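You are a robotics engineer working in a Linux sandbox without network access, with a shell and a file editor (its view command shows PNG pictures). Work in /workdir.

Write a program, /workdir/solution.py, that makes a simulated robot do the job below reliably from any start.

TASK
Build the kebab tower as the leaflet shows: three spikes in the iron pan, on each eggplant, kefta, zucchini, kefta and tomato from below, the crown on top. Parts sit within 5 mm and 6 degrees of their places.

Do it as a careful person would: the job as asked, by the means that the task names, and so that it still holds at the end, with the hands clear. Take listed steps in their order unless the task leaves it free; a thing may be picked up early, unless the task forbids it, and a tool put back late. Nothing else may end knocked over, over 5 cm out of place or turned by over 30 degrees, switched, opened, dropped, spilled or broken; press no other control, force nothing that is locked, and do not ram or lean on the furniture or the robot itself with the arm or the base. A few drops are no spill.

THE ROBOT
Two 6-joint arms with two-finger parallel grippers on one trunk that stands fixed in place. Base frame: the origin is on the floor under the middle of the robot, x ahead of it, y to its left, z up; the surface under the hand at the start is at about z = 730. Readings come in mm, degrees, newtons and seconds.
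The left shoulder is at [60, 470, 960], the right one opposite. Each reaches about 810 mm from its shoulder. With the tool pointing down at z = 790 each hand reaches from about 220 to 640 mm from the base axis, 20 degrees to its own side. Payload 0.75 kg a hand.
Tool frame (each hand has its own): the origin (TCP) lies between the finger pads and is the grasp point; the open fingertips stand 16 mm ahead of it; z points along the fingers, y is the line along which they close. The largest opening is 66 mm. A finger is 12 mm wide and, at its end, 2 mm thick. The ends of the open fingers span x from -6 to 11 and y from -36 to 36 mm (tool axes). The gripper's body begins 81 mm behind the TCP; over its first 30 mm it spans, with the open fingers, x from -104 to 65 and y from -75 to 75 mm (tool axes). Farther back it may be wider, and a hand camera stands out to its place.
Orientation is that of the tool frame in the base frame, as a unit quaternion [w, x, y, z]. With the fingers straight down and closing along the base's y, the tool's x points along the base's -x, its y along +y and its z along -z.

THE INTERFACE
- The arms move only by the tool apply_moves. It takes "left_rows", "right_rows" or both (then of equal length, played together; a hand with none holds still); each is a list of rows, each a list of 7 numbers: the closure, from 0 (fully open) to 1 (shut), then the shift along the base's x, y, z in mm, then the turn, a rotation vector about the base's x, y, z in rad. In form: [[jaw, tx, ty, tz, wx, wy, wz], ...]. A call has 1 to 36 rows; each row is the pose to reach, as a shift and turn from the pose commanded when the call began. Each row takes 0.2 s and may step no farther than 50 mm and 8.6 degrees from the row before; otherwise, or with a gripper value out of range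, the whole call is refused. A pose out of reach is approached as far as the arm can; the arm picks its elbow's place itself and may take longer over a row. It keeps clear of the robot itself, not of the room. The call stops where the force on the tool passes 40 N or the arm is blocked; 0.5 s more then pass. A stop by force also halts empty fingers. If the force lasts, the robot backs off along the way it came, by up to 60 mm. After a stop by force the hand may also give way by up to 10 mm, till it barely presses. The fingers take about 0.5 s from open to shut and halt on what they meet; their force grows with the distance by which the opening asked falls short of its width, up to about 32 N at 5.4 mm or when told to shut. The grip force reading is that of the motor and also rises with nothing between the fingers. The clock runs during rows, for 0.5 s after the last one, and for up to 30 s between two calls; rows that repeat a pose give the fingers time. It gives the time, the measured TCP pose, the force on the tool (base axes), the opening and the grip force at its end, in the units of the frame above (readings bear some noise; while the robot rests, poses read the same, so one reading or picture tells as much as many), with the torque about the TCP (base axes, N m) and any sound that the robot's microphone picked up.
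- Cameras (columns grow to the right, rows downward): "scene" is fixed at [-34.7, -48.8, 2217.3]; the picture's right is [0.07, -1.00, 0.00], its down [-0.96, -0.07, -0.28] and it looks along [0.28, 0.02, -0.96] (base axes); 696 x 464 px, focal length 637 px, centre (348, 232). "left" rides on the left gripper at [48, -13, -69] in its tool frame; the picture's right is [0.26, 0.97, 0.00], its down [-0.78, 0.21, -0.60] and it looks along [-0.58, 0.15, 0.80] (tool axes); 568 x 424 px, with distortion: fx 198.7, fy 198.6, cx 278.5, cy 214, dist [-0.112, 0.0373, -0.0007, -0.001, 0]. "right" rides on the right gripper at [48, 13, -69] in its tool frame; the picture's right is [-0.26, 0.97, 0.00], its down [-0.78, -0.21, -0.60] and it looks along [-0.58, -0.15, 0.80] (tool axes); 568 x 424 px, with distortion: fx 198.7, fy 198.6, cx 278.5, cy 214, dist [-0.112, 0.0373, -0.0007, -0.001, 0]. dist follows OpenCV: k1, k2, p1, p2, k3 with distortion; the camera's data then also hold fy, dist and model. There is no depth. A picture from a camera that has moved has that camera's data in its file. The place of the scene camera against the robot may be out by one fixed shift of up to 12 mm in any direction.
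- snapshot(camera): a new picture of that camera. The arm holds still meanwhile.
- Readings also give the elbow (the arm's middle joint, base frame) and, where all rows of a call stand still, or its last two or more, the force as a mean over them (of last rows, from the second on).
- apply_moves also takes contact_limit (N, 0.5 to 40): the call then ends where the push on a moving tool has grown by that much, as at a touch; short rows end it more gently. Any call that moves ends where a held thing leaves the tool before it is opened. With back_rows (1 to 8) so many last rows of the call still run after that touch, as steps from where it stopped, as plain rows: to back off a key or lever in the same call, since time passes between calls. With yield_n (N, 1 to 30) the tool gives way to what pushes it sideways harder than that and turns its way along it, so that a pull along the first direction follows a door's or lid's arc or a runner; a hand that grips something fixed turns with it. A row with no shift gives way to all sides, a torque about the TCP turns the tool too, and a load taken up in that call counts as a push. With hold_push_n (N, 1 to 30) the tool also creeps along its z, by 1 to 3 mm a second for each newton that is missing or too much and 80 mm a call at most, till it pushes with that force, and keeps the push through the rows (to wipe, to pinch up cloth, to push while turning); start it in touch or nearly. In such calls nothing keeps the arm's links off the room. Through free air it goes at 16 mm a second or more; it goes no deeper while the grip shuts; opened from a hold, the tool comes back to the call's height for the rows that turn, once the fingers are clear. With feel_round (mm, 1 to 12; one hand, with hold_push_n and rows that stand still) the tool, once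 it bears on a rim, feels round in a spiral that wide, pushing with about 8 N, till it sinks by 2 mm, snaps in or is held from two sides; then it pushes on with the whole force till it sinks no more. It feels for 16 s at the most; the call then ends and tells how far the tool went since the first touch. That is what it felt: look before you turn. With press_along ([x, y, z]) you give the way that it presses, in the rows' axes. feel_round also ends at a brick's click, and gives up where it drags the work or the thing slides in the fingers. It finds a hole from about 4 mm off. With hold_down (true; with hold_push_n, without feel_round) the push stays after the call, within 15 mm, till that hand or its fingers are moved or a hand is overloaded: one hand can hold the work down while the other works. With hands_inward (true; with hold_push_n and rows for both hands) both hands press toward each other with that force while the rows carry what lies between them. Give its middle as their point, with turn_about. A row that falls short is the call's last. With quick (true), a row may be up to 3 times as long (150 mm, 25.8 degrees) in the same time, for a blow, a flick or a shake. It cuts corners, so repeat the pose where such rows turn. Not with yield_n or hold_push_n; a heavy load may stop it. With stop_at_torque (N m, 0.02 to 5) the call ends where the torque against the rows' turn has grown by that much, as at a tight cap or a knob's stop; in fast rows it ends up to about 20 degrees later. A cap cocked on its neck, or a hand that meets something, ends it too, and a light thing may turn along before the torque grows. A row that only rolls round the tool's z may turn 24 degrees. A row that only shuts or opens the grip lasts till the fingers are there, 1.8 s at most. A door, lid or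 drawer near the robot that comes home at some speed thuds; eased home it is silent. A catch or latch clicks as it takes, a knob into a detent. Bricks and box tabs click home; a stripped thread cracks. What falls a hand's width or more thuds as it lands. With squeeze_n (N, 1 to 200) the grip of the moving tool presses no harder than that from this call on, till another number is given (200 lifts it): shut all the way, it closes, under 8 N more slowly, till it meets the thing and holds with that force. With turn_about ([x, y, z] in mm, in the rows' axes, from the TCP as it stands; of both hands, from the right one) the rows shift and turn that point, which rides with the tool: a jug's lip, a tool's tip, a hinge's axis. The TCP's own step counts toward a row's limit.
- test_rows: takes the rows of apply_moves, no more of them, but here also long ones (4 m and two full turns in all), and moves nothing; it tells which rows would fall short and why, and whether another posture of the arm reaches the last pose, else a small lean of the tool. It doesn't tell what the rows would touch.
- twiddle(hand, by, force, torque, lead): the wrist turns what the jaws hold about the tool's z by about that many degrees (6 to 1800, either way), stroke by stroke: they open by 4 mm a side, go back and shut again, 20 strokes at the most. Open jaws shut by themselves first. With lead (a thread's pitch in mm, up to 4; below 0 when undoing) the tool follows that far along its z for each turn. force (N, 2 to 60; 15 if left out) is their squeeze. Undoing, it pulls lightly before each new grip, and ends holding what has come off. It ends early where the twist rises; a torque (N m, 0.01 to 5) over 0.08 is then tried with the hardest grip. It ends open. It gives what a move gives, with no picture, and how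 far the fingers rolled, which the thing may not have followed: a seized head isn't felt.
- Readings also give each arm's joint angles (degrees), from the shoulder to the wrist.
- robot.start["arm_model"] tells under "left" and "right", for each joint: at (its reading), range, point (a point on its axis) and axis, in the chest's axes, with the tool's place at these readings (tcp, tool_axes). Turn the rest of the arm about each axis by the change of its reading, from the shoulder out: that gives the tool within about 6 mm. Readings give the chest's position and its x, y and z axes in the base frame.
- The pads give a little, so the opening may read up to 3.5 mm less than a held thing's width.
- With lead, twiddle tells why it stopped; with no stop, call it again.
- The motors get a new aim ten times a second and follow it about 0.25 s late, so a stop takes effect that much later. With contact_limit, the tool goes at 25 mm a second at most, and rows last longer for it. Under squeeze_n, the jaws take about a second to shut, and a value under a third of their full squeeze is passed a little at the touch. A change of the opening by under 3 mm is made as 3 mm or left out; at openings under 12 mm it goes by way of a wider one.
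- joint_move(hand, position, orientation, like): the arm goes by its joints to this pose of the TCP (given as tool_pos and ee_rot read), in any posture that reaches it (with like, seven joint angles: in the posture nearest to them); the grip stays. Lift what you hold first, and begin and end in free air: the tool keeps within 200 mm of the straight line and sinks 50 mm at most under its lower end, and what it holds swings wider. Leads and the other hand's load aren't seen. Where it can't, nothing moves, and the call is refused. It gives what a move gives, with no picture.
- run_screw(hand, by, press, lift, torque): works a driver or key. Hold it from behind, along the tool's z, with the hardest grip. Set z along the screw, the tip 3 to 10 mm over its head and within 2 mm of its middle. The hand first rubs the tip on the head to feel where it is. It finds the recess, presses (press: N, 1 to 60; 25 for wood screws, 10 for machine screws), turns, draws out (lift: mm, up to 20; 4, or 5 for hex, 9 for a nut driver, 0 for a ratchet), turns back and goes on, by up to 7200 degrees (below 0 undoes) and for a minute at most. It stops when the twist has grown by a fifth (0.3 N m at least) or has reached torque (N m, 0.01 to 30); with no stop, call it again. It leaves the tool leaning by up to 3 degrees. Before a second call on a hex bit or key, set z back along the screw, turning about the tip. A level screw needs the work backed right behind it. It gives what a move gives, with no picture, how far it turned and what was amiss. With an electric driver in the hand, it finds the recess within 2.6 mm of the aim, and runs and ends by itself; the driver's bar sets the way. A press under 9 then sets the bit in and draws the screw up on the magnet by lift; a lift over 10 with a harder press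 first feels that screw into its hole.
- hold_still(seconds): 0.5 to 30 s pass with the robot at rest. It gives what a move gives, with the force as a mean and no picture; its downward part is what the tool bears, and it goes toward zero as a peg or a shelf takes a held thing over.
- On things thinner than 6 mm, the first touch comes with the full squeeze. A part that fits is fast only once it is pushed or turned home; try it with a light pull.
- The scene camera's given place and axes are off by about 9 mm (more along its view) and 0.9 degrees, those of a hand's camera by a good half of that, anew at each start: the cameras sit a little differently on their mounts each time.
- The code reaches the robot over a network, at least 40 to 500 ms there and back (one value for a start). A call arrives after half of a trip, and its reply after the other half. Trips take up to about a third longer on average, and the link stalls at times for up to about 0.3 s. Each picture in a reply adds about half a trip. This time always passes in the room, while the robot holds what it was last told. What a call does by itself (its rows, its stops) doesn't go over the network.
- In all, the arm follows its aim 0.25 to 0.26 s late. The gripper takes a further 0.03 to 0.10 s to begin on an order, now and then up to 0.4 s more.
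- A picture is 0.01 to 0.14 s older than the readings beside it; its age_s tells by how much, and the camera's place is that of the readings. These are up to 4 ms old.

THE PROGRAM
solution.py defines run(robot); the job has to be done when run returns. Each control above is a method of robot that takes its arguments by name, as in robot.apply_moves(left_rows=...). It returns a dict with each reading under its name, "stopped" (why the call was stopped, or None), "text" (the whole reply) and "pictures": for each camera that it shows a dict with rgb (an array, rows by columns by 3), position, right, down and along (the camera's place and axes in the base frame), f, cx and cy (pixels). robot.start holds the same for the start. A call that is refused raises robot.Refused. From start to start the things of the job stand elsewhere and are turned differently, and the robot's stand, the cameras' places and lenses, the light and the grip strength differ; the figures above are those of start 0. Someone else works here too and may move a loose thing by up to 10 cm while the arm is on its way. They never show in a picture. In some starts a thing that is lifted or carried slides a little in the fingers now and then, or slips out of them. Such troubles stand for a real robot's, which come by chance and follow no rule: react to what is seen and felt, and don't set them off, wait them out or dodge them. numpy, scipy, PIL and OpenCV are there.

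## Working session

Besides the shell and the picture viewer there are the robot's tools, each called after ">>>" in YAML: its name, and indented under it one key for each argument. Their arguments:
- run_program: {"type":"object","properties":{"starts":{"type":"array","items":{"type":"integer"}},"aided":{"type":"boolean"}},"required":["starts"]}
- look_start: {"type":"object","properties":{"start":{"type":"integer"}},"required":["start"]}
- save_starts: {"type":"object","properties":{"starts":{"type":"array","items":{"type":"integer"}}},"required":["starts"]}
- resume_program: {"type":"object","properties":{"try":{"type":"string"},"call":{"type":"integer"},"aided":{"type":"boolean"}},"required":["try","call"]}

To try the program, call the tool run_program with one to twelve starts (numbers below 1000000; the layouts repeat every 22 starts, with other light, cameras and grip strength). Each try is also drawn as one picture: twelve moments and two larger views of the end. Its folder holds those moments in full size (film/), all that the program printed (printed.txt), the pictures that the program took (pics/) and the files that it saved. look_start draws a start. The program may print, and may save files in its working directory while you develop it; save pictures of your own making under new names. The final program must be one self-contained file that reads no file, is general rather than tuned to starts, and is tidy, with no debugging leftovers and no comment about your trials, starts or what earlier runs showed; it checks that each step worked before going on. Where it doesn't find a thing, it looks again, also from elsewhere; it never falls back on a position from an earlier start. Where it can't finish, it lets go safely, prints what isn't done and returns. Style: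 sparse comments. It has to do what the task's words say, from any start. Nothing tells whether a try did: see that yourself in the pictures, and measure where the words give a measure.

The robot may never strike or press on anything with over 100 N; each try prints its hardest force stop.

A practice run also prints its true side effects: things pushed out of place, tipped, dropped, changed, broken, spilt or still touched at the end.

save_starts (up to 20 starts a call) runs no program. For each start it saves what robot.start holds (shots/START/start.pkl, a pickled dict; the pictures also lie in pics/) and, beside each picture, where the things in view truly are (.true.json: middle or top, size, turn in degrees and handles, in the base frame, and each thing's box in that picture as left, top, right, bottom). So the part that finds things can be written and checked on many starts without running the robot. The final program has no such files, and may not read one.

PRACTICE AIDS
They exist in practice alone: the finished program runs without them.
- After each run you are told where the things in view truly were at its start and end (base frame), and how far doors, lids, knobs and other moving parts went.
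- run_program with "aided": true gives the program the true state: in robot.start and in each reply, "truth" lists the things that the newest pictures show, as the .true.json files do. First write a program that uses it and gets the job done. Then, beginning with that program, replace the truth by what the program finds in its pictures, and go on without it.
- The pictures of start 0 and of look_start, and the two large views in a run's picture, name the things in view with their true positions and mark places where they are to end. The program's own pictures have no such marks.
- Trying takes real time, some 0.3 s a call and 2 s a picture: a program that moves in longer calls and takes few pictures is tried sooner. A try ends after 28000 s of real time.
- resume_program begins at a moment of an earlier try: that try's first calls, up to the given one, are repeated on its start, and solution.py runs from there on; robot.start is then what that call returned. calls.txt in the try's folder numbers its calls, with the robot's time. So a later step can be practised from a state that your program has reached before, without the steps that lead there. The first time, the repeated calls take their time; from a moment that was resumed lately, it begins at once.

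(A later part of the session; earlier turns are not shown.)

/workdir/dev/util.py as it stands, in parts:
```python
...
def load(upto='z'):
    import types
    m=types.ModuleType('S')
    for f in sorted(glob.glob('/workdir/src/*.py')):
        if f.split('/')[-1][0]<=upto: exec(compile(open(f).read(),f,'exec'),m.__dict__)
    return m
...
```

```bash
cd /workdir && ls -la . src dev runs && cat src/a_head.py src/b_shapes.py src/c_view.py src/d_find.py
```

```text
.:
total 40
drwxr-xr-x  9 agent agent 4096 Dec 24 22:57 .
drwxr-xr-x 22 root  root  4096 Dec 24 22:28 ..
drwxr-xr-x  3 agent agent 4096 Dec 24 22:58 dev
drwxr-xr-x  2 agent agent 4096 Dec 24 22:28 pics
drwxr-xr-x  8 agent agent 4096 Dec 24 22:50 runs
drwxr-xr-x 22 agent agent 4096 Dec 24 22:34 shots
-rw-r--r--  1 agent agent  820 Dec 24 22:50 solution.py
drwxr-xr-x  2 agent agent 4096 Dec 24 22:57 src
drwxr-xr-x  3 agent agent 4096 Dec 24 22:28 start0
drwxr-xr-x  2 agent agent 4096 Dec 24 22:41 v

dev:
total 15744
drwxr-xr-x 3 agent agent     4096 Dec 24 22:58 .
drwxr-xr-x 9 agent agent     4096 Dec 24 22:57 ..
drwxr-xr-x 2 agent agent     4096 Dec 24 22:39 __pycache__
-rw-r--r-- 1 agent agent   114463 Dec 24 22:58 cal.pkl
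-rw-r--r-- 1 agent agent      975 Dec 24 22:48 cam.py
-rw-r--r-- 1 agent agent     1534 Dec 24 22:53 col.py
-rw-r--r-- 1 agent agent     1223 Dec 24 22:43 kin.py
-rw-r--r-- 1 agent agent     2592 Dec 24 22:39 lib0.py
-rw-r--r-- 1 agent agent     1148 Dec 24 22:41 mont.py
-rw-r--r-- 1 agent agent 15955260 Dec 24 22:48 pnp.pkl
-rw-r--r-- 1 agent agent     2551 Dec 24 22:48 pnp.py
-rw-r--r-- 1 agent agent      390 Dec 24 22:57 t1.py
-rw-r--r-- 1 agent agent     2367 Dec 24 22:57 t2.py
-rw-r--r-- 1 agent agent     2076 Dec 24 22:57 util.py

runs:
total 32
drwxr-xr-x 8 agent agent 4096 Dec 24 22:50 .
drwxr-xr-x 9 agent agent 4096 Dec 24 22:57 ..
drwxr-xr-x 4 agent agent 4096 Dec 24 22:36 002_start0
drwxr-xr-x 3 agent agent 4096 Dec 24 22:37 003_start3
drwxr-xr-x 4 agent agent 4096 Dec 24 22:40 004_start0
drwxr-xr-x 4 agent agent 4096 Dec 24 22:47 005_start0
drwxr-xr-x 4 agent agent 4096 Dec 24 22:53 006_start10
drwxr-xr-x 4 agent agent 4096 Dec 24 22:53 006_start13

src:
total 36
drwxr-xr-x 2 agent agent 4096 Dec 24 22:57 .
drwxr-xr-x 9 agent agent 4096 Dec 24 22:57 ..
-rw-r--r-- 1 agent agent 1041 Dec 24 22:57 a_head.py
-rw-r--r-- 1 agent agent 3206 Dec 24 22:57 b_shapes.py
-rw-r--r-- 1 agent agent 8593 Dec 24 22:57 c_view.py
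-rw-r--r-- 1 agent agent 4270 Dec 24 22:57 d_find.py
"""Builds the kebab tower with two tilted hands: one works while the other watches from the side."""
import cv2
import numpy as np
from scipy import ndimage
from scipy.optimize import least_squares
from scipy.spatial import ConvexHull
from scipy.spatial.transform import Rotation

TABLE = 730.0
UP = np.array([0.0, 0.0, 1.0])
norm = np.linalg.norm


def rot(vector):
    return Rotation.from_rotvec(vector).as_matrix()


def turn_of(matrix):
    return Rotation.from_matrix(matrix).as_rotvec()


def spin(degrees):
    return rot(UP * np.radians(degrees))


def unit(v):
    return v / np.maximum(norm(v, axis=-1, keepdims=True), 1e-9)


def bearing(v):
    return np.degrees(np.arctan2(v[1], v[0]))


def wrap(angle, period=360):
    return (angle + period / 2) % period - period / 2


def gap(a, b):
    return norm(a[:2] - b[:2])


def grid(*axes):
    return np.stack(np.meshgrid(*axes, indexing="ij"), -1).reshape(-1, len(axes)).astype(float)


def span(half, step):
    return np.arange(-int(half / step), int(half / step) + 1) * step
# ---------------------------------------------------------------- shapes

class Solid:
    """A convex piece. A flat one (facing given) shows from that side only and hides nothing."""

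    def __init__(self, points, facing=None, hides=True, weight=1.0):
        self.points, self.facing, self.weight = np.asarray(points, float), facing, weight
        self.planes = None
        if hides and facing is None:
            self.planes = np.unique(ConvexHull(self.points).equations.round(4), axis=0)


def turned(profile, at=(0, 0), **options):
    sides = 6 * int(2 + np.sqrt(max(r for r, _ in profile)))
    a = np.linspace(0, 2 * np.pi, sides, endpoint=False)
    rings = [np.c_[at[0] + r * np.cos(a), at[1] + r * np.sin(a), np.full(sides, z)] for r, z in profile]
    return Solid(np.vstack(rings), **options)


def disc(r, z, at=(0, 0), side=1, weight=1.0):
    return turned([(r, z)], at, facing=UP * side, weight=weight)


def rounded(radius, half, across, down):
    a = np.radians(np.linspace(0, 90, 6))
    upper = list(zip(radius - across + across * np.cos(a), half - down + down * np.sin(a)))
    return upper + [(r, -z) for r, z in upper]


def food_shape(profile, cut):
    half = max(z for _, z in profile)
    solids = [turned(profile)]
    for side in (1, -1):
        solids.append(disc(4.2, side * half, side=side))
        if cut:
            solids.append(disc(profile[0][0] - 0.5, side * half, side=side))
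    return solids


FOOD = {"eggplant": (23.3, 11), "zucchini": (20, 10), "kefta": (22, 12), "tomato": (19, 15)}
SOCKET_RADIUS, SOCKET_TOP = 55.0, 30.0
CORNERS = np.array([spin(a) @ [SOCKET_RADIUS, 0, 0] for a in (0, 120, 240)])

SHAPES = {
    "eggplant": food_shape([(23.3, -11), (23.3, 11)], True),
    "zucchini": food_shape([(20, -10), (20, 10)], True),
    "kefta": food_shape(rounded(22, 12, 9, 9), False),
    "tomato": food_shape(rounded(19, 15, 12, 13), False),
}


class Body:
    def __init__(self, kind, p, R=None, solids=None, margin=0.0):
        self.kind, self.margin = kind, margin
        self.p, self.R = np.array(p, float), np.eye(3) if R is None else R
        self.solids = SHAPES[kind] if solids is None else solids

    def copy(self):
        return Body(self.kind, self.p, self.R, self.solids, self.margin)

    def at(self, local):
        return np.asarray(local, float) @ self.R.T + self.p

    def nudge(self, step):
        self.p, self.R = self.p + step[:3], rot(step[3:]) @ self.R

    @property
    def axis(self):
        return self.R[:, 2]

    @property
    def lean(self):
        return np.degrees(np.arccos(min(1.0, abs(self.R[2, 2]))))

    def hides(self, eye, points, margin):
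        start, rays = (eye - self.p) @ self.R, (points - eye) @ self.R
        hidden = np.zeros(len(points), bool)
        for solid in self.solids:
            if solid.planes is not None:
                slope = rays @ solid.planes[:, :3].T
                room = margin - solid.planes[:, 3] - solid.planes[:, :3] @ start
                t = room / np.where(np.abs(slope) < 1e-9, 1e-9, slope)
                enter = np.where(slope < 0, t, 0).max(1)
                hidden |= (enter < np.where(slope >= 0, t, 1).min(1)) & (enter < 1)
        return hidden
# ---------------------------------------------------------------- pictures and model fitting

def sample(image, uv):
    flat = uv.reshape(-1, 2).astype(np.float32)
    padded = np.zeros((-(-len(flat) // 1024) * 1024, 2), np.float32)
    padded[:len(flat)] = flat
    values = cv2.remap(image, padded.reshape(-1, 1024, 2), None, cv2.INTER_LINEAR, borderMode=cv2.BORDER_REPLICATE)
    return values.reshape(len(padded), -1)[:len(flat)].reshape(uv.shape[:-1] + image.shape[2:])


class View:
    """A picture with its camera's pose and the things known to stand in the way."""

    def __init__(self, picture):
        self.C = np.array(picture["position"], float)
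        self.R = Rotation.from_matrix(np.c_[picture["right"], picture["down"], picture["along"]]).as_matrix()
        self.f = np.array([picture["f"], picture.get("fy", picture["f"])])
        self.c = np.array([picture["cx"], picture["cy"]]) - PIXEL
        self.dist = np.array(picture.get("dist", np.zeros(5)), float)
        self.rgb = np.asarray(picture["rgb"])
        self.size = np.array(self.rgb.shape[1::-1])
        self.screens = []
        level = np.log(cv2.GaussianBlur(self.rgb.astype(np.float32), (0, 0), 0.7) + 6)
        r, g, b = cv2.split(level)
        self.tint = cv2.merge([r - g, g - b, (r + g + b) / 3])
        r, g, b = cv2.split(np.log(cv2.GaussianBlur(self.rgb.astype(np.float32), (0, 0), 0.8) + 30))
        tone = cv2.merge([(r + g + b) / 3, 2.0 * (r - g), 1.5 * (g - b)])
        self.slopes = [cv2.Sobel(tone, -1, *d, scale=1 / 8) for d in ((1, 0), (0, 1))]

    def nudge(self, step, pivot):
        turn = rot(step[3:])
        self.C, self.R = pivot + turn @ (self.C - pivot) + step[:3], turn @ self.R

    def lens(self, Y):
        z = np.maximum(Y[..., 2], 1e-3)
        x, y = Y[..., 0] / z, Y[..., 1] / z
        k1, k2, p1, p2, k3 = self.dist
        r = np.minimum(x * x + y * y, 25)
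        g = 1 + r * (k1 + r * (k2 + r * k3))
        uv = [x * g + 2 * p1 * x * y + p2 * (r + 2 * x * x), y * g + p1 * (r + 2 * y * y) + 2 * p2 * x * y]
        return np.stack(uv, -1) * self.f + self.c

    def project(self, X):
        return self.lens((X - self.C) @ self.R)

    def sees(self, X, border=4):
        uv = self.project(X)
        return ((X - self.C) @ self.R[:, 2] > 5) & (uv > border).all(-1) & (uv < self.size - 1 - border).all(-1)

    def clear(self, X, others=()):
        free = self.sees(X)
        for body in [*self.screens, *others]:
            free[free] = ~body.hides(self.C, X[free], body.margin)
        return free

    def slope(self, uv, normals):
        return sample(self.slopes[0], uv) * normals[..., :1] + sample(self.slopes[1], uv) * normals[..., 1:]

    def edginess(self, uv, normals):
        """0..1: how surely an edge with this normal runs through these pixels."""
        gx, gy = sample(self.slopes[0], uv), sample(self.slopes[1], uv)
        across = ((gx * normals[..., :1] + gy * normals[..., 1:]) ** 2).sum(-1)
        along = ((gx * normals[..., 1:] - gy * normals[..., :1]) ** 2).sum(-1)
        strength = np.sqrt(np.maximum(across - 2 * along, 0))
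        return strength / (strength + 0.04)


PIXEL = 0.0


def outline(view, body, others=(), step=2.5):
    """Visible contour points of a body, their outward normals in the picture and their weights."""
    parts = [np.zeros((0, 7))]
    for solid in body.solids:
        X = body.at(solid.points)
        if solid.weight == 0 or solid.facing is not None and (body.R @ solid.facing) @ unit(view.C - X[0]) < 0.12:
            continue
        Y = (X - view.C) @ view.R
        X, Y = X[Y[:, 2] > 5], Y[Y[:, 2] > 5]
        if len(X) < 3:
            continue
        hull = cv2.convexHull((Y[:, :2] / Y[:, 2:]).astype(np.float32), returnPoints=False)[:, 0]
        loop = X[np.r_[hull, hull[0]]]
        arc = np.r_[0, np.cumsum(norm(np.diff(unit(loop - view.C), axis=0), axis=1))] * view.f[0]
        marks = np.linspace(0, arc[-1], max(8, int(arc[-1] / step)), endpoint=False)
        here, ahead, behind = (np.stack([np.interp((marks + d) % arc[-1], arc, c) for c in loop.T], 1) for d in (0, 1, -1))
        tangent = unit(view.project(ahead) - view.project(behind))
        parts.append(np.c_[here, tangent[:, 1], -tangent[:, 0], np.full(len(here), solid.weight), np.zeros(len(here))])
    table = np.vstack(parts)
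    table = table[view.clear(table[:, :3], [o for o in others if o is not body])]
    table = table[~body.hides(view.C, table[:, :3], -0.5)]
    return table[:, :3], table[:, 3:5], table[:, 5]


def seek(views, body, steps, others=(), penalty=0.0):
    """Moves the body by that one of the steps (shift and turn) which puts its contour best on edges."""
    score, total = np.zeros(len(steps)), 1e-6
    turns = rot(steps[:, 3:])
    for view in views:
        X, normals, weights = outline(view, body, others, step=4)
        keep = slice(None, None, 1 + len(X) // 250)
        X, normals, weights = X[keep], normals[keep], weights[keep]
        if len(X):
            moved = (X - body.p) @ turns.transpose(0, 2, 1) + body.p + steps[:, None, :3]
            score += view.edginess(view.project(moved), normals) @ weights
            total += weights.sum()
    best = np.argmax(score / total - penalty)
    body.nudge(steps[best])
    return score[best] / total


def edge_offsets(view, X, normals, reach):
    """For each contour point: how far along its normal the nearest good edge lies, and how good it is."""
    offsets = span(reach + 0.5, 0.5)
    line = view.project(X)[:, None] + normals[:, None] * offsets[:, None]
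    strength = norm(view.slope(line, normals[:, None]), axis=-1)
    left, middle, right = strength[:, :-2], strength[:, 1:-1], strength[:, 2:]
    peaks = np.where((middle >= left) & (middle > right), np.sqrt(middle), 0) * np.exp(-0.7 * (offsets[1:-1] / reach) ** 2)
    best, rows = peaks.argmax(1), np.arange(len(X))
    a, b, c = left[rows, best], middle[rows, best], right[rows, best]
    fine = np.clip(0.5 * (a - c) / np.minimum(a - 2 * b + c, -1e-9), -0.5, 0.5)
    quality = view.edginess(line[rows, best + 1], normals) * (peaks[rows, best] > 0)
    return offsets[best + 1] + 0.5 * fine, quality


def doubt(shift, rise, lean, yaw):
    return np.array([shift, shift, rise, *np.radians([lean, lean, yaw])]) + 1e-6


def refine(views, free, others=(), loose=(), reaches=(5, 4, 3, 2, 2)):
    """Fits bodies to the edges in the views. free and loose pair bodies and views with the doubt in their poses."""
    movers = [m for m, _ in (*free, *loose)]
    bodies = [b for b, _ in free] + list(others)
    stiffness = np.concatenate([d for _, d in (*free, *loose)]) ** -2.0
    moved = np.zeros(len(stiffness))
    pivot = bodies[0].p.copy()
    for reach in reaches:
        rows, misses, trust = [np.zeros((0, len(moved)))], [np.zeros(0)], [np.zeros(0)]
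        for view in views:
            for body in bodies:
                if not (body in movers or view in movers):
                    continue
                X, normals, weights = outline(view, body, bodies)
                if len(X) < 5:
                    continue
                uv = view.project(X)
                g = np.stack([((view.project(X + 0.1 * e) - uv) * normals).sum(1) * 10 for e in np.eye(3)], 1)
                J = np.zeros((len(X), len(moved)))
                for mover, about, sign in ((body, body.p, 1), (view, pivot, -1)):
                    if mover in movers:
                        k = 6 * movers.index(mover)
                        J[:, k:k + 6] = sign * np.c_[g, np.cross(X - about, g)]
                miss, quality = edge_offsets(view, X, normals, reach)
                rows.append(J), misses.append(miss), trust.append(weights * quality)
        J, miss, trust = np.vstack(rows), np.concatenate(misses), np.concatenate(trust)
        step = np.zeros(len(moved))
        for width in (reach, reach / 2, reach / 3, reach / 3):
            w = trust / (1 + ((miss - J @ step) / width) ** 2) ** 2
            step = np.linalg.solve(J.T @ (J * w[:, None]) + np.diag(stiffness), J.T @ (w * miss) - stiffness * moved)
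        moved += step
        for mover, part in zip(movers, step.reshape(-1, 6)):
            mover.nudge(part) if isinstance(mover, Body) else mover.nudge(part, pivot)


def support(view, body, others=(), least=12):
    """The share of a body's visible contour that lies on edges."""
    X, normals, weights = outline(view, body, others)
    if len(X) < least:
        return 0.0
    miss, quality = edge_offsets(view, X, normals, 2)
    return np.average(np.minimum(quality / 0.35, 1) * (np.abs(miss) < 1.3), weights=weights)
# ---------------------------------------------------------------- finding things on the table

AREA = (np.arange(215, 800, 2.0), np.arange(-660, 520, 2.0))
MAP = grid(*AREA).reshape(len(AREA[0]), len(AREA[1]), 2)


class Plan:
    """A view laid flat on a level plane, in colours relative to the table's wood."""

    def __init__(self, view, height):
        self.X = np.dstack([MAP, np.full(MAP.shape[:2], TABLE + height)])
        coarse = self.X[::2, ::2].reshape(-1, 3)
        seen = view.clear(coarse) & (unit(view.C - coarse)[:, 2] > 0.35)
        self.seen = np.kron(seen.reshape(self.X[::2, ::2].shape[:2]), np.ones((2, 2)))[:MAP.shape[0], :MAP.shape[1]]
        self.seen = self.seen.astype(np.float32)
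        self.red, self.yellow, self.light = cv2.split(sample(view.tint, view.project(self.X)) - wood(view))

    def like(self, red, yellow, red_spread, yellow_spread):
        return np.exp(-((self.red - red) / red_spread) ** 2 - ((self.yellow - yellow) / yellow_spread) ** 2)

    def mean(self, values, inner, outer):
        reach = span(outer, 2)
        r = np.hypot(*np.meshgrid(reach, reach))
        kernel = ((r >= inner) & (r <= outer)).astype(np.float32)
        share = cv2.filter2D(self.seen, -1, kernel / kernel.sum())
        return cv2.filter2D((values * self.seen).astype(np.float32), -1, kernel / kernel.sum()) / (share + 0.1) * 1.1

    def peaks(self, score, least, apart):
        top = (score == ndimage.maximum_filter(score, int(apart) | 1)) & (score > least) & (self.seen > 0)
        return self.X[top][np.argsort(-score[top])]


def wood(view):
    X = grid(np.arange(250, 800, 8), np.arange(-600, 600, 8), [TABLE])
    tints = sample(view.tint, view.project(X[view.sees(X)]))
    woody = (tints[:, 0] > 0.08) & (tints[:, 0] < 0.36) & (tints[:, 1] > 0.22) & (tints[:, 1] < 0.55) & (tints[:, 2] > 3.5)
    return np.median(tints[woody], 0) if woody.sum() > 60 else np.array([0.21, 0.33, 4.6], np.float32)


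def colours(view, body, others=()):
    """The tints of the visible face of a convex body, relative to wood."""
    X = body.at(body.solids[0].points)
    X = np.vstack([body.p + (X - body.p) * k for k in (0.35, 0.6, 0.85)])
    toward = unit(view.C - body.p)
    X = X + np.outer(28 - (X - body.p) @ toward, toward) * 0
    X = X[view.clear(X, others)]
    return sample(view.tint, view.project(X)) - wood(view) if len(X) else np.zeros((0, 3))


def food_kind(view, body, others=()):
    tints = colours(view, body, others)
    if len(tints) < 20:
        return None
    red, yellow = np.median(tints[:, :2], 0)
    green = np.mean(tints[:, 1] - tints[:, 0]) / 2
    if red > 0.17 and green > -0.36:
        return "kefta" if green < -0.1 and red < 0.55 and yellow > -0.3 else "eggplant" if yellow < -0.3 else None
    if red > 0.17:
        return "tomato" if yellow > -0.3 else "eggplant"
    return "zucchini" if green > 0.075 else "eggplant"


def food_marks(view):
    plan = Plan(view, 14)
    skin = plan.light < -0.3
    marks = {
        "eggplant": np.maximum(plan.like(-0.14, -0.07, 0.07, 0.12), skin * plan.like(0.1, -0.55, 0.22, 0.2)),
        "zucchini": np.maximum(plan.like(-0.23, 0.0, 0.08, 0.14), (plan.red < -0.28) * (plan.yellow > -0.15)),
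        "kefta": plan.like(0.33, -0.1, 0.17, 0.14),
        "tomato": np.clip((plan.red - 0.4) / 0.2, 0, 1) * (plan.yellow > -0.3),
    }
    found = []
    for kind, mark in marks.items():
        radius = FOOD[kind][0]
        score = plan.mean(mark, 0, 0.85 * radius) - plan.mean(mark, 1.5 * radius, 2 * radius)
        found += [(kind, X) for X in plan.peaks(score, 0.25, 21)[:12]]
    return found


def fit_food(view, kind, X, others=()):
    body = Body(kind, X)
    seek([view], body, grid(span(9, 1.5), span(9, 1.5), [0], [0], [0], [0]), others)
    refine([view], [(body, doubt(10, 3, 8, 0))], others)
    return support(view, body, others), body


def find_food(view, near=None):
    fits = [fit_food(view, kind, X) for kind, X in food_marks(view) if near is None or gap(X, near) < 130]
    found = []
    for score, body in sorted(fits, key=lambda f: -f[0]):
        if score > 0.55 and food_kind(view, body) == body.kind and all(gap(body.p, f.p) > 30 for f in found):
            body.score = score
            found.append(body)
    return found
```

```bash
cd /workdir && for f in dev/util.py dev/kin.py dev/lib0.py dev/mont.py dev/cam.py dev/t2.py solution.py; do echo "#### $f"; cat $f; done
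```

```text
#### dev/util.py
import sys,glob,pickle,json,time
sys.path.insert(0,'/workdir/dev')
import numpy as np, cv2
np.set_printoptions(precision=2,suppress=True,linewidth=200)
def load(upto='z'):
    import types
    m=types.ModuleType('S')
    for f in sorted(glob.glob('/workdir/src/*.py')):
        if f.split('/')[-1][0]<=upto: exec(compile(open(f).read(),f,'exec'),m.__dict__)
    return m
def draw(S,view,bodies,scale=2,gamma=0.7,crop=None,flip=True,text=None,screens=False):
    im=cv2.resize(view.rgb[...,::-1].copy(),None,fx=scale,fy=scale,interpolation=cv2.INTER_CUBIC)
    im=(255*(im/255.)**gamma).astype(np.uint8)
    cols={'eggplant':(255,0,255),'zucchini':(0,255,0),'kefta':(255,255,0),'tomato':(0,255,255)}
    for b in list(bodies)+(list(view.screens) if screens else []):
        sc=view.screens
        if b in sc: view.screens=[]
        X,n,w=S.outline(view,b,bodies if b not in sc else ()); view.screens=sc
        for u in (view.project(X)+.5)*scale-.5: cv2.circle(im,(int(u[0]*8),int(u[1]*8)),5 if scale<3 else 8,cols.get(b.kind,(0,0,255)),-1,cv2.LINE_AA,3)
    if crop is not None:
        c,h=crop; u=view.project(np.array(c,float))*scale; h=int(h*scale); u=np.clip(u,-h,3000).astype(int)
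        im=cv2.copyMakeBorder(im,2*h,3000,2*h,3000,0)[u[1]+h:u[1]+3*h,u[0]+h:u[0]+3*h]
    if flip and view.size[0]==568: im=im[::-1,::-1]
    im=im.copy()
    if text: cv2.putText(im,text,(4,14),0,0.45,(0,255,255),1)
    return im
def sheet(ims,out,cols):
    H=max(i.shape[0] for i in ims); W=max(i.shape[1] for i in ims)
    ims=[cv2.copyMakeBorder(i,0,H-i.shape[0],0,W-i.shape[1],0) for i in ims]
    while len(ims)%cols: ims.append(np.zeros_like(ims[0]))
    cv2.imwrite(f'/workdir/v/{out}.png',np.vstack([np.hstack(ims[i:i+cols]) for i in range(0,len(ims),cols)]))
def log(run): return pickle.load(open(glob.glob(f'/workdir/runs/{run}*/log.pkl')[0],'rb'))
def truth(s):
    T={}
    for c in ['scene','left','right']:
        for th in json.load(open(f'/workdir/shots/{s%22}/pics/000_{c}.true.json'))['things']: T[(th['name'],tuple(th['centre']))]=th
    return list(T.values())
#### dev/kin.py
import numpy as np
from scipy.spatial.transform import Rotation as Ro
def rv(v): return Ro.from_rotvec(v).as_matrix()
def qm(q): return Ro.from_quat([q[1],q[2],q[3],q[0]]).as_matrix()
class Chain:
    def __init__(s,m,chest=(0,0,960)):
        k=[0,1,3,4,5,6]
        s.at=np.array(m['at'])[k]; s.pt=np.array(m['point'])[k]+chest; s.ax=np.array(m['axis'])[k]; s.ax/=np.linalg.norm(s.ax,axis=1)[:,None]
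        s.tcp=np.array(m['tcp'])+chest; s.R=Ro.from_matrix(np.array(m['tool_axes']).T).as_matrix()
    def fk(s,q,full=False):
        R=np.eye(3); t=np.zeros(3); P=[];A=[]
        for j in range(6):
            P.append(R@s.pt[j]+t); A.append(R@s.ax[j])
            Rj=rv(s.ax[j]*np.radians(q[j]-s.at[j])); t=R@(s.pt[j]-Rj@s.pt[j])+t; R=R@Rj
        if full: return R@s.tcp+t,R@s.R,np.array(P),np.array(A)
        return R@s.tcp+t,R@s.R
    def ik(s,p,R,q):
        q=np.array(q,float)
        for _ in range(30):
            p0,R0,P,A=s.fk(q,True)
            e=np.r_[p-p0,200*Ro.from_matrix(R@R0.T).as_rotvec()]
            J=np.vstack([np.cross(A,p0-P).T,200*A.T])
            d=np.linalg.solve(J.T@J+1e-2*np.eye(6),J.T@e); q+=np.degrees(np.clip(d,-.3,.3))
            if np.abs(e).max()<1e-4: break
        return q
#### dev/lib0.py
import numpy as np, pickle, time
from scipy.spatial.transform import Rotation as Ro
SH={'left':np.array([60,470,960.]),'right':np.array([60,-470,960.])}
def frame(az,tilt,roll=0):
    a,t=np.radians(az),np.radians(tilt)
    z=np.array([np.sin(t)*np.cos(a),np.sin(t)*np.sin(a),-np.cos(t)]); y=np.array([-np.sin(a),np.cos(a),0])
    return np.c_[np.cross(y,z),y,z]@Ro.from_rotvec([0,0,np.radians(roll)]).as_matrix()
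def qm(q): return Ro.from_quat([q[1],q[2],q[3],q[0]]).as_matrix()
def radial(h,p):
    d=np.array(p)-SH[h]; return np.degrees(np.arctan2(d[1],d[0]))
class Bot:
    def __init__(s,robot):
        s.r=robot; s.last=robot.start; s.jaw={'left':0,'right':0}; s.log=[]; s.n=0
        s.log.append(('start',{k:v for k,v in robot.start.items()}))
        if 'left_tool_pos' not in s.last: s.last=robot.hold_still(seconds=0.5)
    def pose(s,h): return np.array(s.last[h+'_tool_pos']),qm(s.last[h+'_ee_rot'])
    def call(s,**k):
        r=s.r.apply_moves(**k); s.last=r
        if r['stopped']: print('STOP',r['stopped'])
        return r
    def goto(s,h,p,R=None,step=35,rest=1,**k):
        p0,R0=s.pose(h); R=R0 if R is None else R
        d=np.array(p)-p0; w=Ro.from_matrix(R@R0.T).as_rotvec()
        n=max(1,int(np.ceil(max(np.linalg.norm(d)/step,np.degrees(np.linalg.norm(w))/6))))
        n=min(n,36-rest)
        rows=[[s.jaw[h],*(d*i/n),*(w*i/n)] for i in range(1,n+1)]
        rows+=[rows[-1]]*rest
        r=s.call(**{h+'_rows':[[float(x) for x in row] for row in rows]},**k)
        p1,R1=s.pose(h)
        print(h,'goto',np.round(p,1),'err',np.round(p1-p,1),np.round(np.degrees(Ro.from_matrix(R1@R.T).as_rotvec()),1),'F',r[h+'_force'],'q',r[h+'_joint angles'])
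        return r
    def shift(s,h,d,n=1,rest=1,w=(0,0,0),**k):
        p0,_=s.pose(h)
        rows=[[s.jaw[h],*(np.array(d)*i/n),*(np.array(w)*i/n)] for i in range(1,n+1)]; rows+=[rows[-1]]*rest
        r=s.call(**{h+'_rows':[[float(x) for x in row] for row in rows]},**k)
        print(h,'shift',np.round(d,1),'got',np.round(s.pose(h)[0]-p0,1),'at',s.pose(h)[0],'F',r[h+'_force'],'w',r[h+'_grip_width'])
        return r
    def grip(s,h,j,**k):
        s.jaw[h]=j; r=s.call(**{h+'_rows':[[j,0,0,0,0,0,0]]*3},**k)
        print(h,'grip',j,r[h+'_grip_width'],r[h+'_grip_force']); return r
    def snap(s,c,tag=''):
        r=s.r.snapshot(camera=c); p=r['pictures'][c]
        s.log.append((tag,dict(cam=c,pic=p,read={k:v for k,v in s.last.items() if k not in('pictures','truth')},truth=r.get('truth'))))
        s.truth=r.get('truth')
        return p
    def save(s): pickle.dump(s.log,open('log.pkl','wb'))
#### dev/mont.py
import sys,cv2,numpy as np,glob,os
def mont(files,out,cols=2,scale=1.0,rot=True,gamma=1.0,labels=None):
    ims=[]
    for i,f in enumerate(files):
        im=cv2.imread(f) if isinstance(f,str) else f
        if rot and im.shape[1]==568: im=im[::-1,::-1].copy()
        im=(255*(im/255.)**gamma).astype(np.uint8)
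        im=cv2.resize(im,None,fx=scale,fy=scale,interpolation=cv2.INTER_CUBIC if scale>1 else cv2.INTER_AREA)
        t=labels[i] if labels else (os.path.basename(f) if isinstance(f,str) else '')
        cv2.putText(im,t,(4,14),0,0.45,(0,255,255),1); ims.append(im)
    H=max(i.shape[0] for i in ims); W=max(i.shape[1] for i in ims)
    ims=[cv2.copyMakeBorder(i,0,H-i.shape[0],0,W-i.shape[1],0) for i in ims]
    while len(ims)%cols: ims.append(np.zeros_like(ims[0]))
    cv2.imwrite(out,np.vstack([np.hstack(ims[i:i+cols]) for i in range(0,len(ims),cols)]))
if __name__=='__main__':
    run,out,cols,scale,gamma=sys.argv[1:6]
    d=sorted(glob.glob(f'/workdir/runs/{run}_*'))[0]
    fs=[glob.glob(f'{d}/pics/{int(n):03d}_*.png')[0] for n in sys.argv[6:]]
    mont(fs,f'/workdir/v/{out}.png',int(cols),float(scale),True,float(gamma))
#### dev/cam.py
import numpy as np, cv2
from kin import *
class Cam:
    def __init__(s,p):
        s.rgb=p['rgb']; s.R=Ro.from_matrix(np.array([p['right'],p['down'],p['along']],float).T).as_matrix(); s.C=np.array(p['position'],float)
        s.f=np.array([p['f'],p.get('fy',p['f'])]); s.c=np.array([p['cx'],p['cy']]); s.d=np.array(p.get('dist',np.zeros(5)),float)
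        s.K=np.array([[s.f[0],0,s.c[0]],[0,s.f[1],s.c[1]],[0,0,1]])
    def pc(s,Y):
        z=np.maximum(Y[...,2],1e-3); x=Y[...,0]/z; y=Y[...,1]/z; r=x*x+y*y; k1,k2,p1,p2,k3=s.d
        g=1+r*(k1+r*(k2+r*k3))
        return np.stack([x*g+2*p1*x*y+p2*(r+2*x*x),y*g+p1*(r+2*y*y)+2*p2*x*y],-1)*s.f+s.c
    def proj(s,X,R=None,C=None):
        return s.pc((np.asarray(X)-(s.C if C is None else C))@(s.R if R is None else R))
    def rays(s,U):
        n=cv2.undistortPointsIter(np.asarray(U,float).reshape(-1,1,2),s.K,s.d,None,None,(3,50,1e-9))[:,0]
        d=np.c_[n,np.ones(len(n))]; return d/np.linalg.norm(d,axis=1)[:,None]
#### dev/t2.py
from util import *
from kin import Chain,qm,rv
from scipy.optimize import least_squares
S=load(); out={}
for run,s in (('006_start10',10),('006_start13',13),('005_start0',0)):
  T=[t for t in truth(s) if 30<t['size'][0]<50]
  KN={'egg':'eggplant','zuc':'zucchini','kef':'kefta','sma':'tomato'}
  B=[S.Body(KN[t['name'][:3]],t['centre']) for t in T]
  flat=[t['tilt']==0 for t in T]
  L=log(run); st=L[0][1]
  for t,x in L:
    if not(isinstance(x,dict) and 'cam' in x) or t=='hand': continue
    v=S.View(x['pic']); F=S.find_food(v); h=x['cam']; r=x['read']
    P=[];U=[]
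    for f in F:
        c=[b for b in B if b.kind==f.kind]
        if not c: continue
        b=min(c,key=lambda b:S.gap(b.p,f.p))
        if S.gap(b.p,f.p)<60: P.append(b.p);U.append(v.project(f.p))
    out.setdefault((s,h),dict(ch=Chain(st['arm_model'][h]),V=[],B=B,flat=flat))['V'].append((v,r,np.array(P),np.array(U)))
k=[0,1,3,4,5,6]
res={}
for (s,h),o in out.items():
    ch=o['ch']; V=[x for x in o['V'] if len(x[2])]
    Q=[ch.ik(np.array(r[h+'_tool_pos']),qm(r[h+'_ee_rot']),np.array(r[h+'_joint angles'])[k]) for v,r,_,_ in V]
    Rc=np.mean([qm(r[h+'_ee_rot']).T@v.R for v,r,_,_ in V],0); Rc=S.Rotation.from_matrix(Rc).as_matrix()
    pc=np.mean([qm(r[h+'_ee_rot']).T@(v.C-r[h+'_tool_pos']) for v,r,_,_ in V],0)
    def pose(x,q):
        p,R=ch.fk(q+x[:6]); return p+R@(pc+x[6:9]),R@rv(np.radians(x[9:12]))@Rc
    def f(x):
        e=[]
        for (v,r,P,U),q in zip(V,Q):
            C,R=pose(x,q); e.append((v.lens((P-C)@R)-U).ravel())
        return np.r_[np.concatenate(e),x[:6]/4,x[6:9]/8,x[9:]/0.6]
    r=least_squares(f,np.zeros(12),loss='soft_l1'); print(s,h,r.x,'res',np.median(abs(r.fun)).round(2))
    bs=[b for b,fl in zip(o['B'],o['flat']) if fl]; res[s,h]=[]
    for (v,rd,P,U),q in zip(V,Q):
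        v.C,v.R=pose(r.x,q); C0,R0=v.C.copy(),v.R.copy()
        vis=[b for b in bs if v.sees(b.p,15) and S.support(v,b)>0.5]
        if len(vis)<3: continue
        vis=[b.copy() for b in vis]
        S.refine([v],[(b,S.doubt(.3,.3,.1,.1)) for b in vis],loose=[(v,S.doubt(5,5,2,2))],reaches=(3,2,2,2))
        print('   ',len(vis),q.round(),v.C-C0,np.degrees(S.turn_of(v.R@R0.T)),np.mean([S.support(v,b) for b in vis]).round(2))
        res[s,h].append((q,v.C,v.R,len(vis),rd))
    res[s,h]=dict(V=res[s,h],x=r.x,pc=pc,Rc=Rc,ch=ch)
pickle.dump(res,open('dev/cal.pkl','wb'))
#### solution.py
import sys; sys.path.insert(0,'/workdir/dev')
from lib0 import *
def run(robot):
    b=Bot(robot)
    try:
        b.goto('left',[330,380,1000],frame(-18,0))
        for h,sg in (('right',-1),('left',1)):
            for (x,y,z,da,t) in [(380,380,950,0,0),(380,380,950,-50,0),(340,200,950,50,0),(340,200,950,0,0),(340,200,950,-50,0),(340,200,950,0,25),(330,130,880,0,10),(370,100,950,0,40),(330,200,880,30,35),(330,200,880,0,10),(330,380,1000,0,0)]:
                p=np.array([x,y*sg,z],float); b.goto(h,p,frame(radial(h,p)+da*sg,t)); b.snap(h,'cal')
        b.goto('right',[290,-130,985],frame(58,45))
        b.goto('left',[410,70,900],frame(-49,0))
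        for a in (0,30,60,90,120,150,90,0,-30,-60,-90,-120,-150):
            b.goto('left',[410,70,900],frame(-49+a,0)); b.snap('right','hand')
    finally: b.save()
```

View /workdir/start0/pics/000_scene.png

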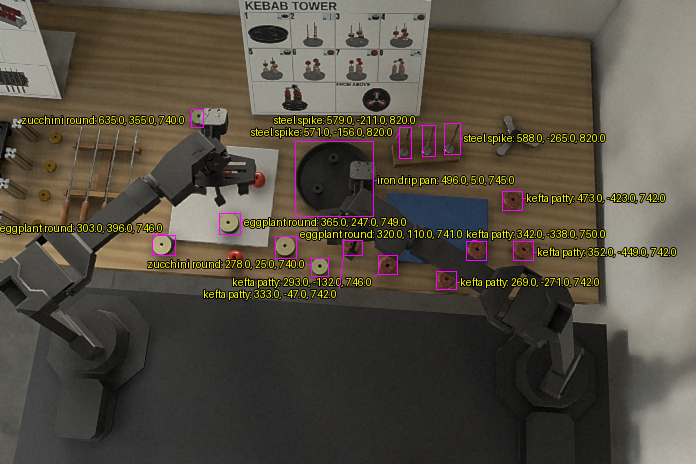

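```bash
cd /workdir && ls runs/004_start0 runs/004_start0/pics | head -80; cat runs/004_start0/printed.txt | cut -c1-220 | head -60; python3 -c "
import json
for t in json.load(open('shots/0/pics/000_scene.true.json'))['things']: print(t)
"
```

```text
runs/004_start0:
calls.txt
film
film.png
log.pkl
pics
printed.txt
solution.py

runs/004_start0/pics:
000_left.json
000_left.png
000_right.json
000_right.png
000_scene.json
000_scene.png
003_scene.json
003_scene.png
004_left.json
004_left.png
005_right.json
005_right.png
007_right.json
007_right.png
008_scene.json
008_scene.png
010_right.json
010_right.png
012_right.json
012_right.png
014_right.json
014_right.png
018_right.json
018_right.png
020_right.json
020_right.png
024_left.json
024_left.png
026_left.json
026_left.png
029_left.json
029_left.png
031_left.json
031_left.png
033_right.json
033_right.png
036_right.json
036_right.png
037_left.json
037_left.png
040_left.json
040_left.png
041_scene.json
041_scene.png
left goto [ 380  300 1000] err [-0.1 -0.5 -2. ] [-0.   1.1  0.1] F [6.4, -2.8, 1.8] q [27.5, -3.9, 0.0, 107.0, 1.1, 67.8, -2.8]
right goto [ 400 -300 1000] err [-0.6 -0.9 -1.1] [ 0.2  1.2 -0. ] F [4.5, 2.2, 1.0] q [26.2, -0.9, 0.0, 103.2, 0.5, 68.7, 1.0]
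right goto [ 520 -240  880] err [-0.2 -1.2  4.9] [ 0.1 -0.7  0.3] F [-1.3, -1.8, 2.4] q [26.2, 18.0, 0.0, 114.4, 18.6, 2.1, -19.5]
right goto [ 555 -225  900] err [-28.4 -11.7 -13. ] [-3.5  7.1 -0.3] F [-4.0, -2.2, 1.7] q [26.5, 18.8, 0.0, 113.4, 20.6, 0.8, -20.7]
right goto [ 550 -228  820] err [-0.6  1.7  1.1] [ 0.  -0.5  0.2] F [-5.5, -2.9, 1.3] q [26.3, 31.6, 0.0, 100.3, 1.8, 12.8, -2.7]
right goto [ 555 -225  790] err [ 0.2 -1.7  0. ] [-0.2 -0.1  0.1] F [-5.0, -2.3, 2.0] q [26.0, 36.3, 0.0, 98.9, 2.9, 9.8, -3.9]
right goto [ 500 -260  850] err [ 3.2  2.  -8.1] [-0.2  0.6 -0.1] F [5.1, 2.4, -3.5] q [25.1, 21.4, 0.0, 113.2, 5.9, 11.1, -7.2]
right goto [ 590 -440  830] err [-4.4  0.5  7.1] [ 0.  -0.9 -0.1] F [-6.6, -0.8, 1.4] q [3.8, 30.7, 0.0, 92.4, -2.3, 36.1, 5.6]
right goto [ 600 -440  790] err [ 3.1 -1.   4.2] [ 0.  -0.2 -0.1] F [0.2, -0.1, 2.3] q [3.8, 34.8, 0.0, 101.0, -13.3, 9.5, 16.3]
right goto [ 450 -300  900] err [-0.1 -0.9 -7.5] [-0.3  0.9  0.6] F [4.1, 1.8, -3.1] q [20.9, 5.3, 0.0, 125.4, 19.7, 16.6, -27.0]
left goto [440  90 900] err [-1.5  3.5 -1.8] [ 0.1  0.4 -0.3] F [-5.3, 5.1, -0.1] q [44.8, 26.9, 0.0, 85.4, 0.3, 47.9, -0.6]
left goto [470  40 850] err [-0.7  2.1 -0.1] [ 0.2 -0.3  0.2] F [-5.9, 5.3, 1.7] q [46.7, 36.9, 0.0, 81.2, -2.2, 31.9, 3.2]
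left goto [490  15 800] err [ 0.3  2.1 -1.3] [-0.3 -0.  -0.2] F [-5.8, 5.3, 2.7] q [46.7, 46.1, 0.0, 76.8, -2.0, 22.0, 3.1]
left goto [490  15 900] err [  3.6  -4.4 -13.5] [0.8 0.6 0.2] F [7.3, -8.8, -2.1] q [47.2, 36.3, 0.0, 80.6, -5.3, 19.1, 6.5]
right goto [ 400 -100  900] err [ 0.7 -2.7  3.4] [ 0.3 -0.4 -0.5] F [-3.2, -2.0, 1.7] q [41.3, 15.0, 0.0, 121.4, 124.3, 18.1, -136.6]
right goto [340 -70 960] err [ 0.3  1.1 -9.5] [-0.8  0.6  0.3] F [0.8, 0.7, -2.6] q [50.0, 6.7, 0.0, 120.9, 92.6, 12.4, -101.7]
right goto [ 350 -250  960] err [ 1.6  2.  10.8] [ 0.8 -0.6  0.3] F [3.8, 3.7, -2.1] q [33.4, -14.6, 0.0, 130.9, 14.5, 29.1, -22.4]
left goto [600  60 950] err [-1.6 -2.1 11.9] [ 0.1 -1.1 -0.3] F [-9.1, 9.7, -1.8] q [42.6, 46.7, 0.0, 45.3, -22.6, 52.6, 35.2]
{'name': 'iron drip pan', 'centre': [496.0, 5.0, 745.0], 'size': [192.0, 192.0, 30.0], 'yaw': -81.0, 'tilt': 0, 'foot_top_z': [730.0, 760.0], 'box': [295, 141, 373, 216]}
{'name': 'steel spike', 'centre': [571.0, -156.0, 820.0], 'size': [22.0, 22.0, 172.0], 'yaw': -81.0, 'tilt': 0, 'foot_top_z': [734.0, 906.0], 'box': [399, 127, 411, 158]}
{'name': 'steel spike', 'centre': [579.0, -211.0, 820.0], 'size': [22.0, 22.0, 172.0], 'yaw': -81.0, 'tilt': 0, 'foot_top_z': [734.0, 906.0], 'box': [422, 125, 435, 156]}
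{'name': 'steel spike', 'centre': [588.0, -265.0, 820.0], 'size': [22.0, 22.0, 172.0], 'yaw': -81.0, 'tilt': 0, 'foot_top_z': [734.0, 906.0], 'box': [444, 123, 460, 154]}
{'name': 'eggplant round', 'centre': [303.0, 396.0, 746.0], 'size': [47.0, 47.0, 22.0], 'yaw': 58.0, 'tilt': 13, 'foot_top_z': [728.0, 763.0], 'box': [152, 235, 175, 255]}
{'name': 'eggplant round', 'centre': [320.0, 110.0, 741.0], 'size': [47.0, 47.0, 22.0], 'yaw': -89.0, 'tilt': 0, 'foot_top_z': [730.0, 752.0], 'box': [275, 236, 296, 258]}
{'name': 'eggplant round', 'centre': [365.0, 247.0, 749.0], 'size': [47.0, 47.0, 22.0], 'yaw': 28.0, 'tilt': 0, 'foot_top_z': [738.0, 760.0], 'box': [219, 213, 240, 234]}
{'name': 'kefta patty', 'centre': [293.0, -132.0, 746.0], 'size': [44.0, 44.0, 24.0], 'yaw': 128.0, 'tilt': 20, 'foot_top_z': [725.0, 768.0], 'box': [378, 255, 397, 274]}
{'name': 'kefta patty', 'centre': [352.0, -449.0, 742.0], 'size': [44.0, 44.0, 24.0], 'yaw': 75.0, 'tilt': 0, 'foot_top_z': [730.0, 754.0], 'box': [513, 241, 533, 260]}
{'name': 'kefta patty', 'centre': [333.0, -47.0, 742.0], 'size': [44.0, 44.0, 24.0], 'yaw': -134.0, 'tilt': 0, 'foot_top_z': [730.0, 754.0], 'box': [343, 240, 362, 255]}
{'name': 'zucchini round', 'centre': [479.0, 328.0, 748.0], 'size': [40.0, 40.0, 20.0], 'yaw': -91.0, 'tilt': 0, 'foot_top_z': [738.0, 758.0]}
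{'name': 'zucchini round', 'centre': [635.0, 355.0, 740.0], 'size': [40.0, 40.0, 20.0], 'yaw': -5.0, 'tilt': 0, 'foot_top_z': [730.0, 750.0], 'box': [191, 109, 203, 127]}
{'name': 'zucchini round', 'centre': [278.0, 25.0, 740.0], 'size': [40.0, 40.0, 20.0], 'yaw': 161.0, 'tilt': 0, 'foot_top_z': [730.0, 750.0], 'box': [311, 258, 328, 276]}
{'name': 'kefta patty', 'centre': [269.0, -271.0, 742.0], 'size': [44.0, 44.0, 24.0], 'yaw': 27.0, 'tilt': 0, 'foot_top_z': [730.0, 754.0], 'box': [436, 271, 456, 289]}
{'name': 'kefta patty', 'centre': [473.0, -423.0, 742.0], 'size': [44.0, 44.0, 24.0], 'yaw': -164.0, 'tilt': 0, 'foot_top_z': [730.0, 754.0], 'box': [502, 191, 522, 210]}
{'name': 'kefta patty', 'centre': [342.0, -338.0, 750.0], 'size': [44.0, 44.0, 24.0], 'yaw': -169.0, 'tilt': 0, 'foot_top_z': [738.0, 762.0], 'box': [466, 241, 486, 260]}
```

```bash
cd /workdir && python3 dev/mont.py 004 m1 3 1.0 0.7 7 10 12 14 18 20 24 26 29 31 33 37
```

```text
(no output)
```

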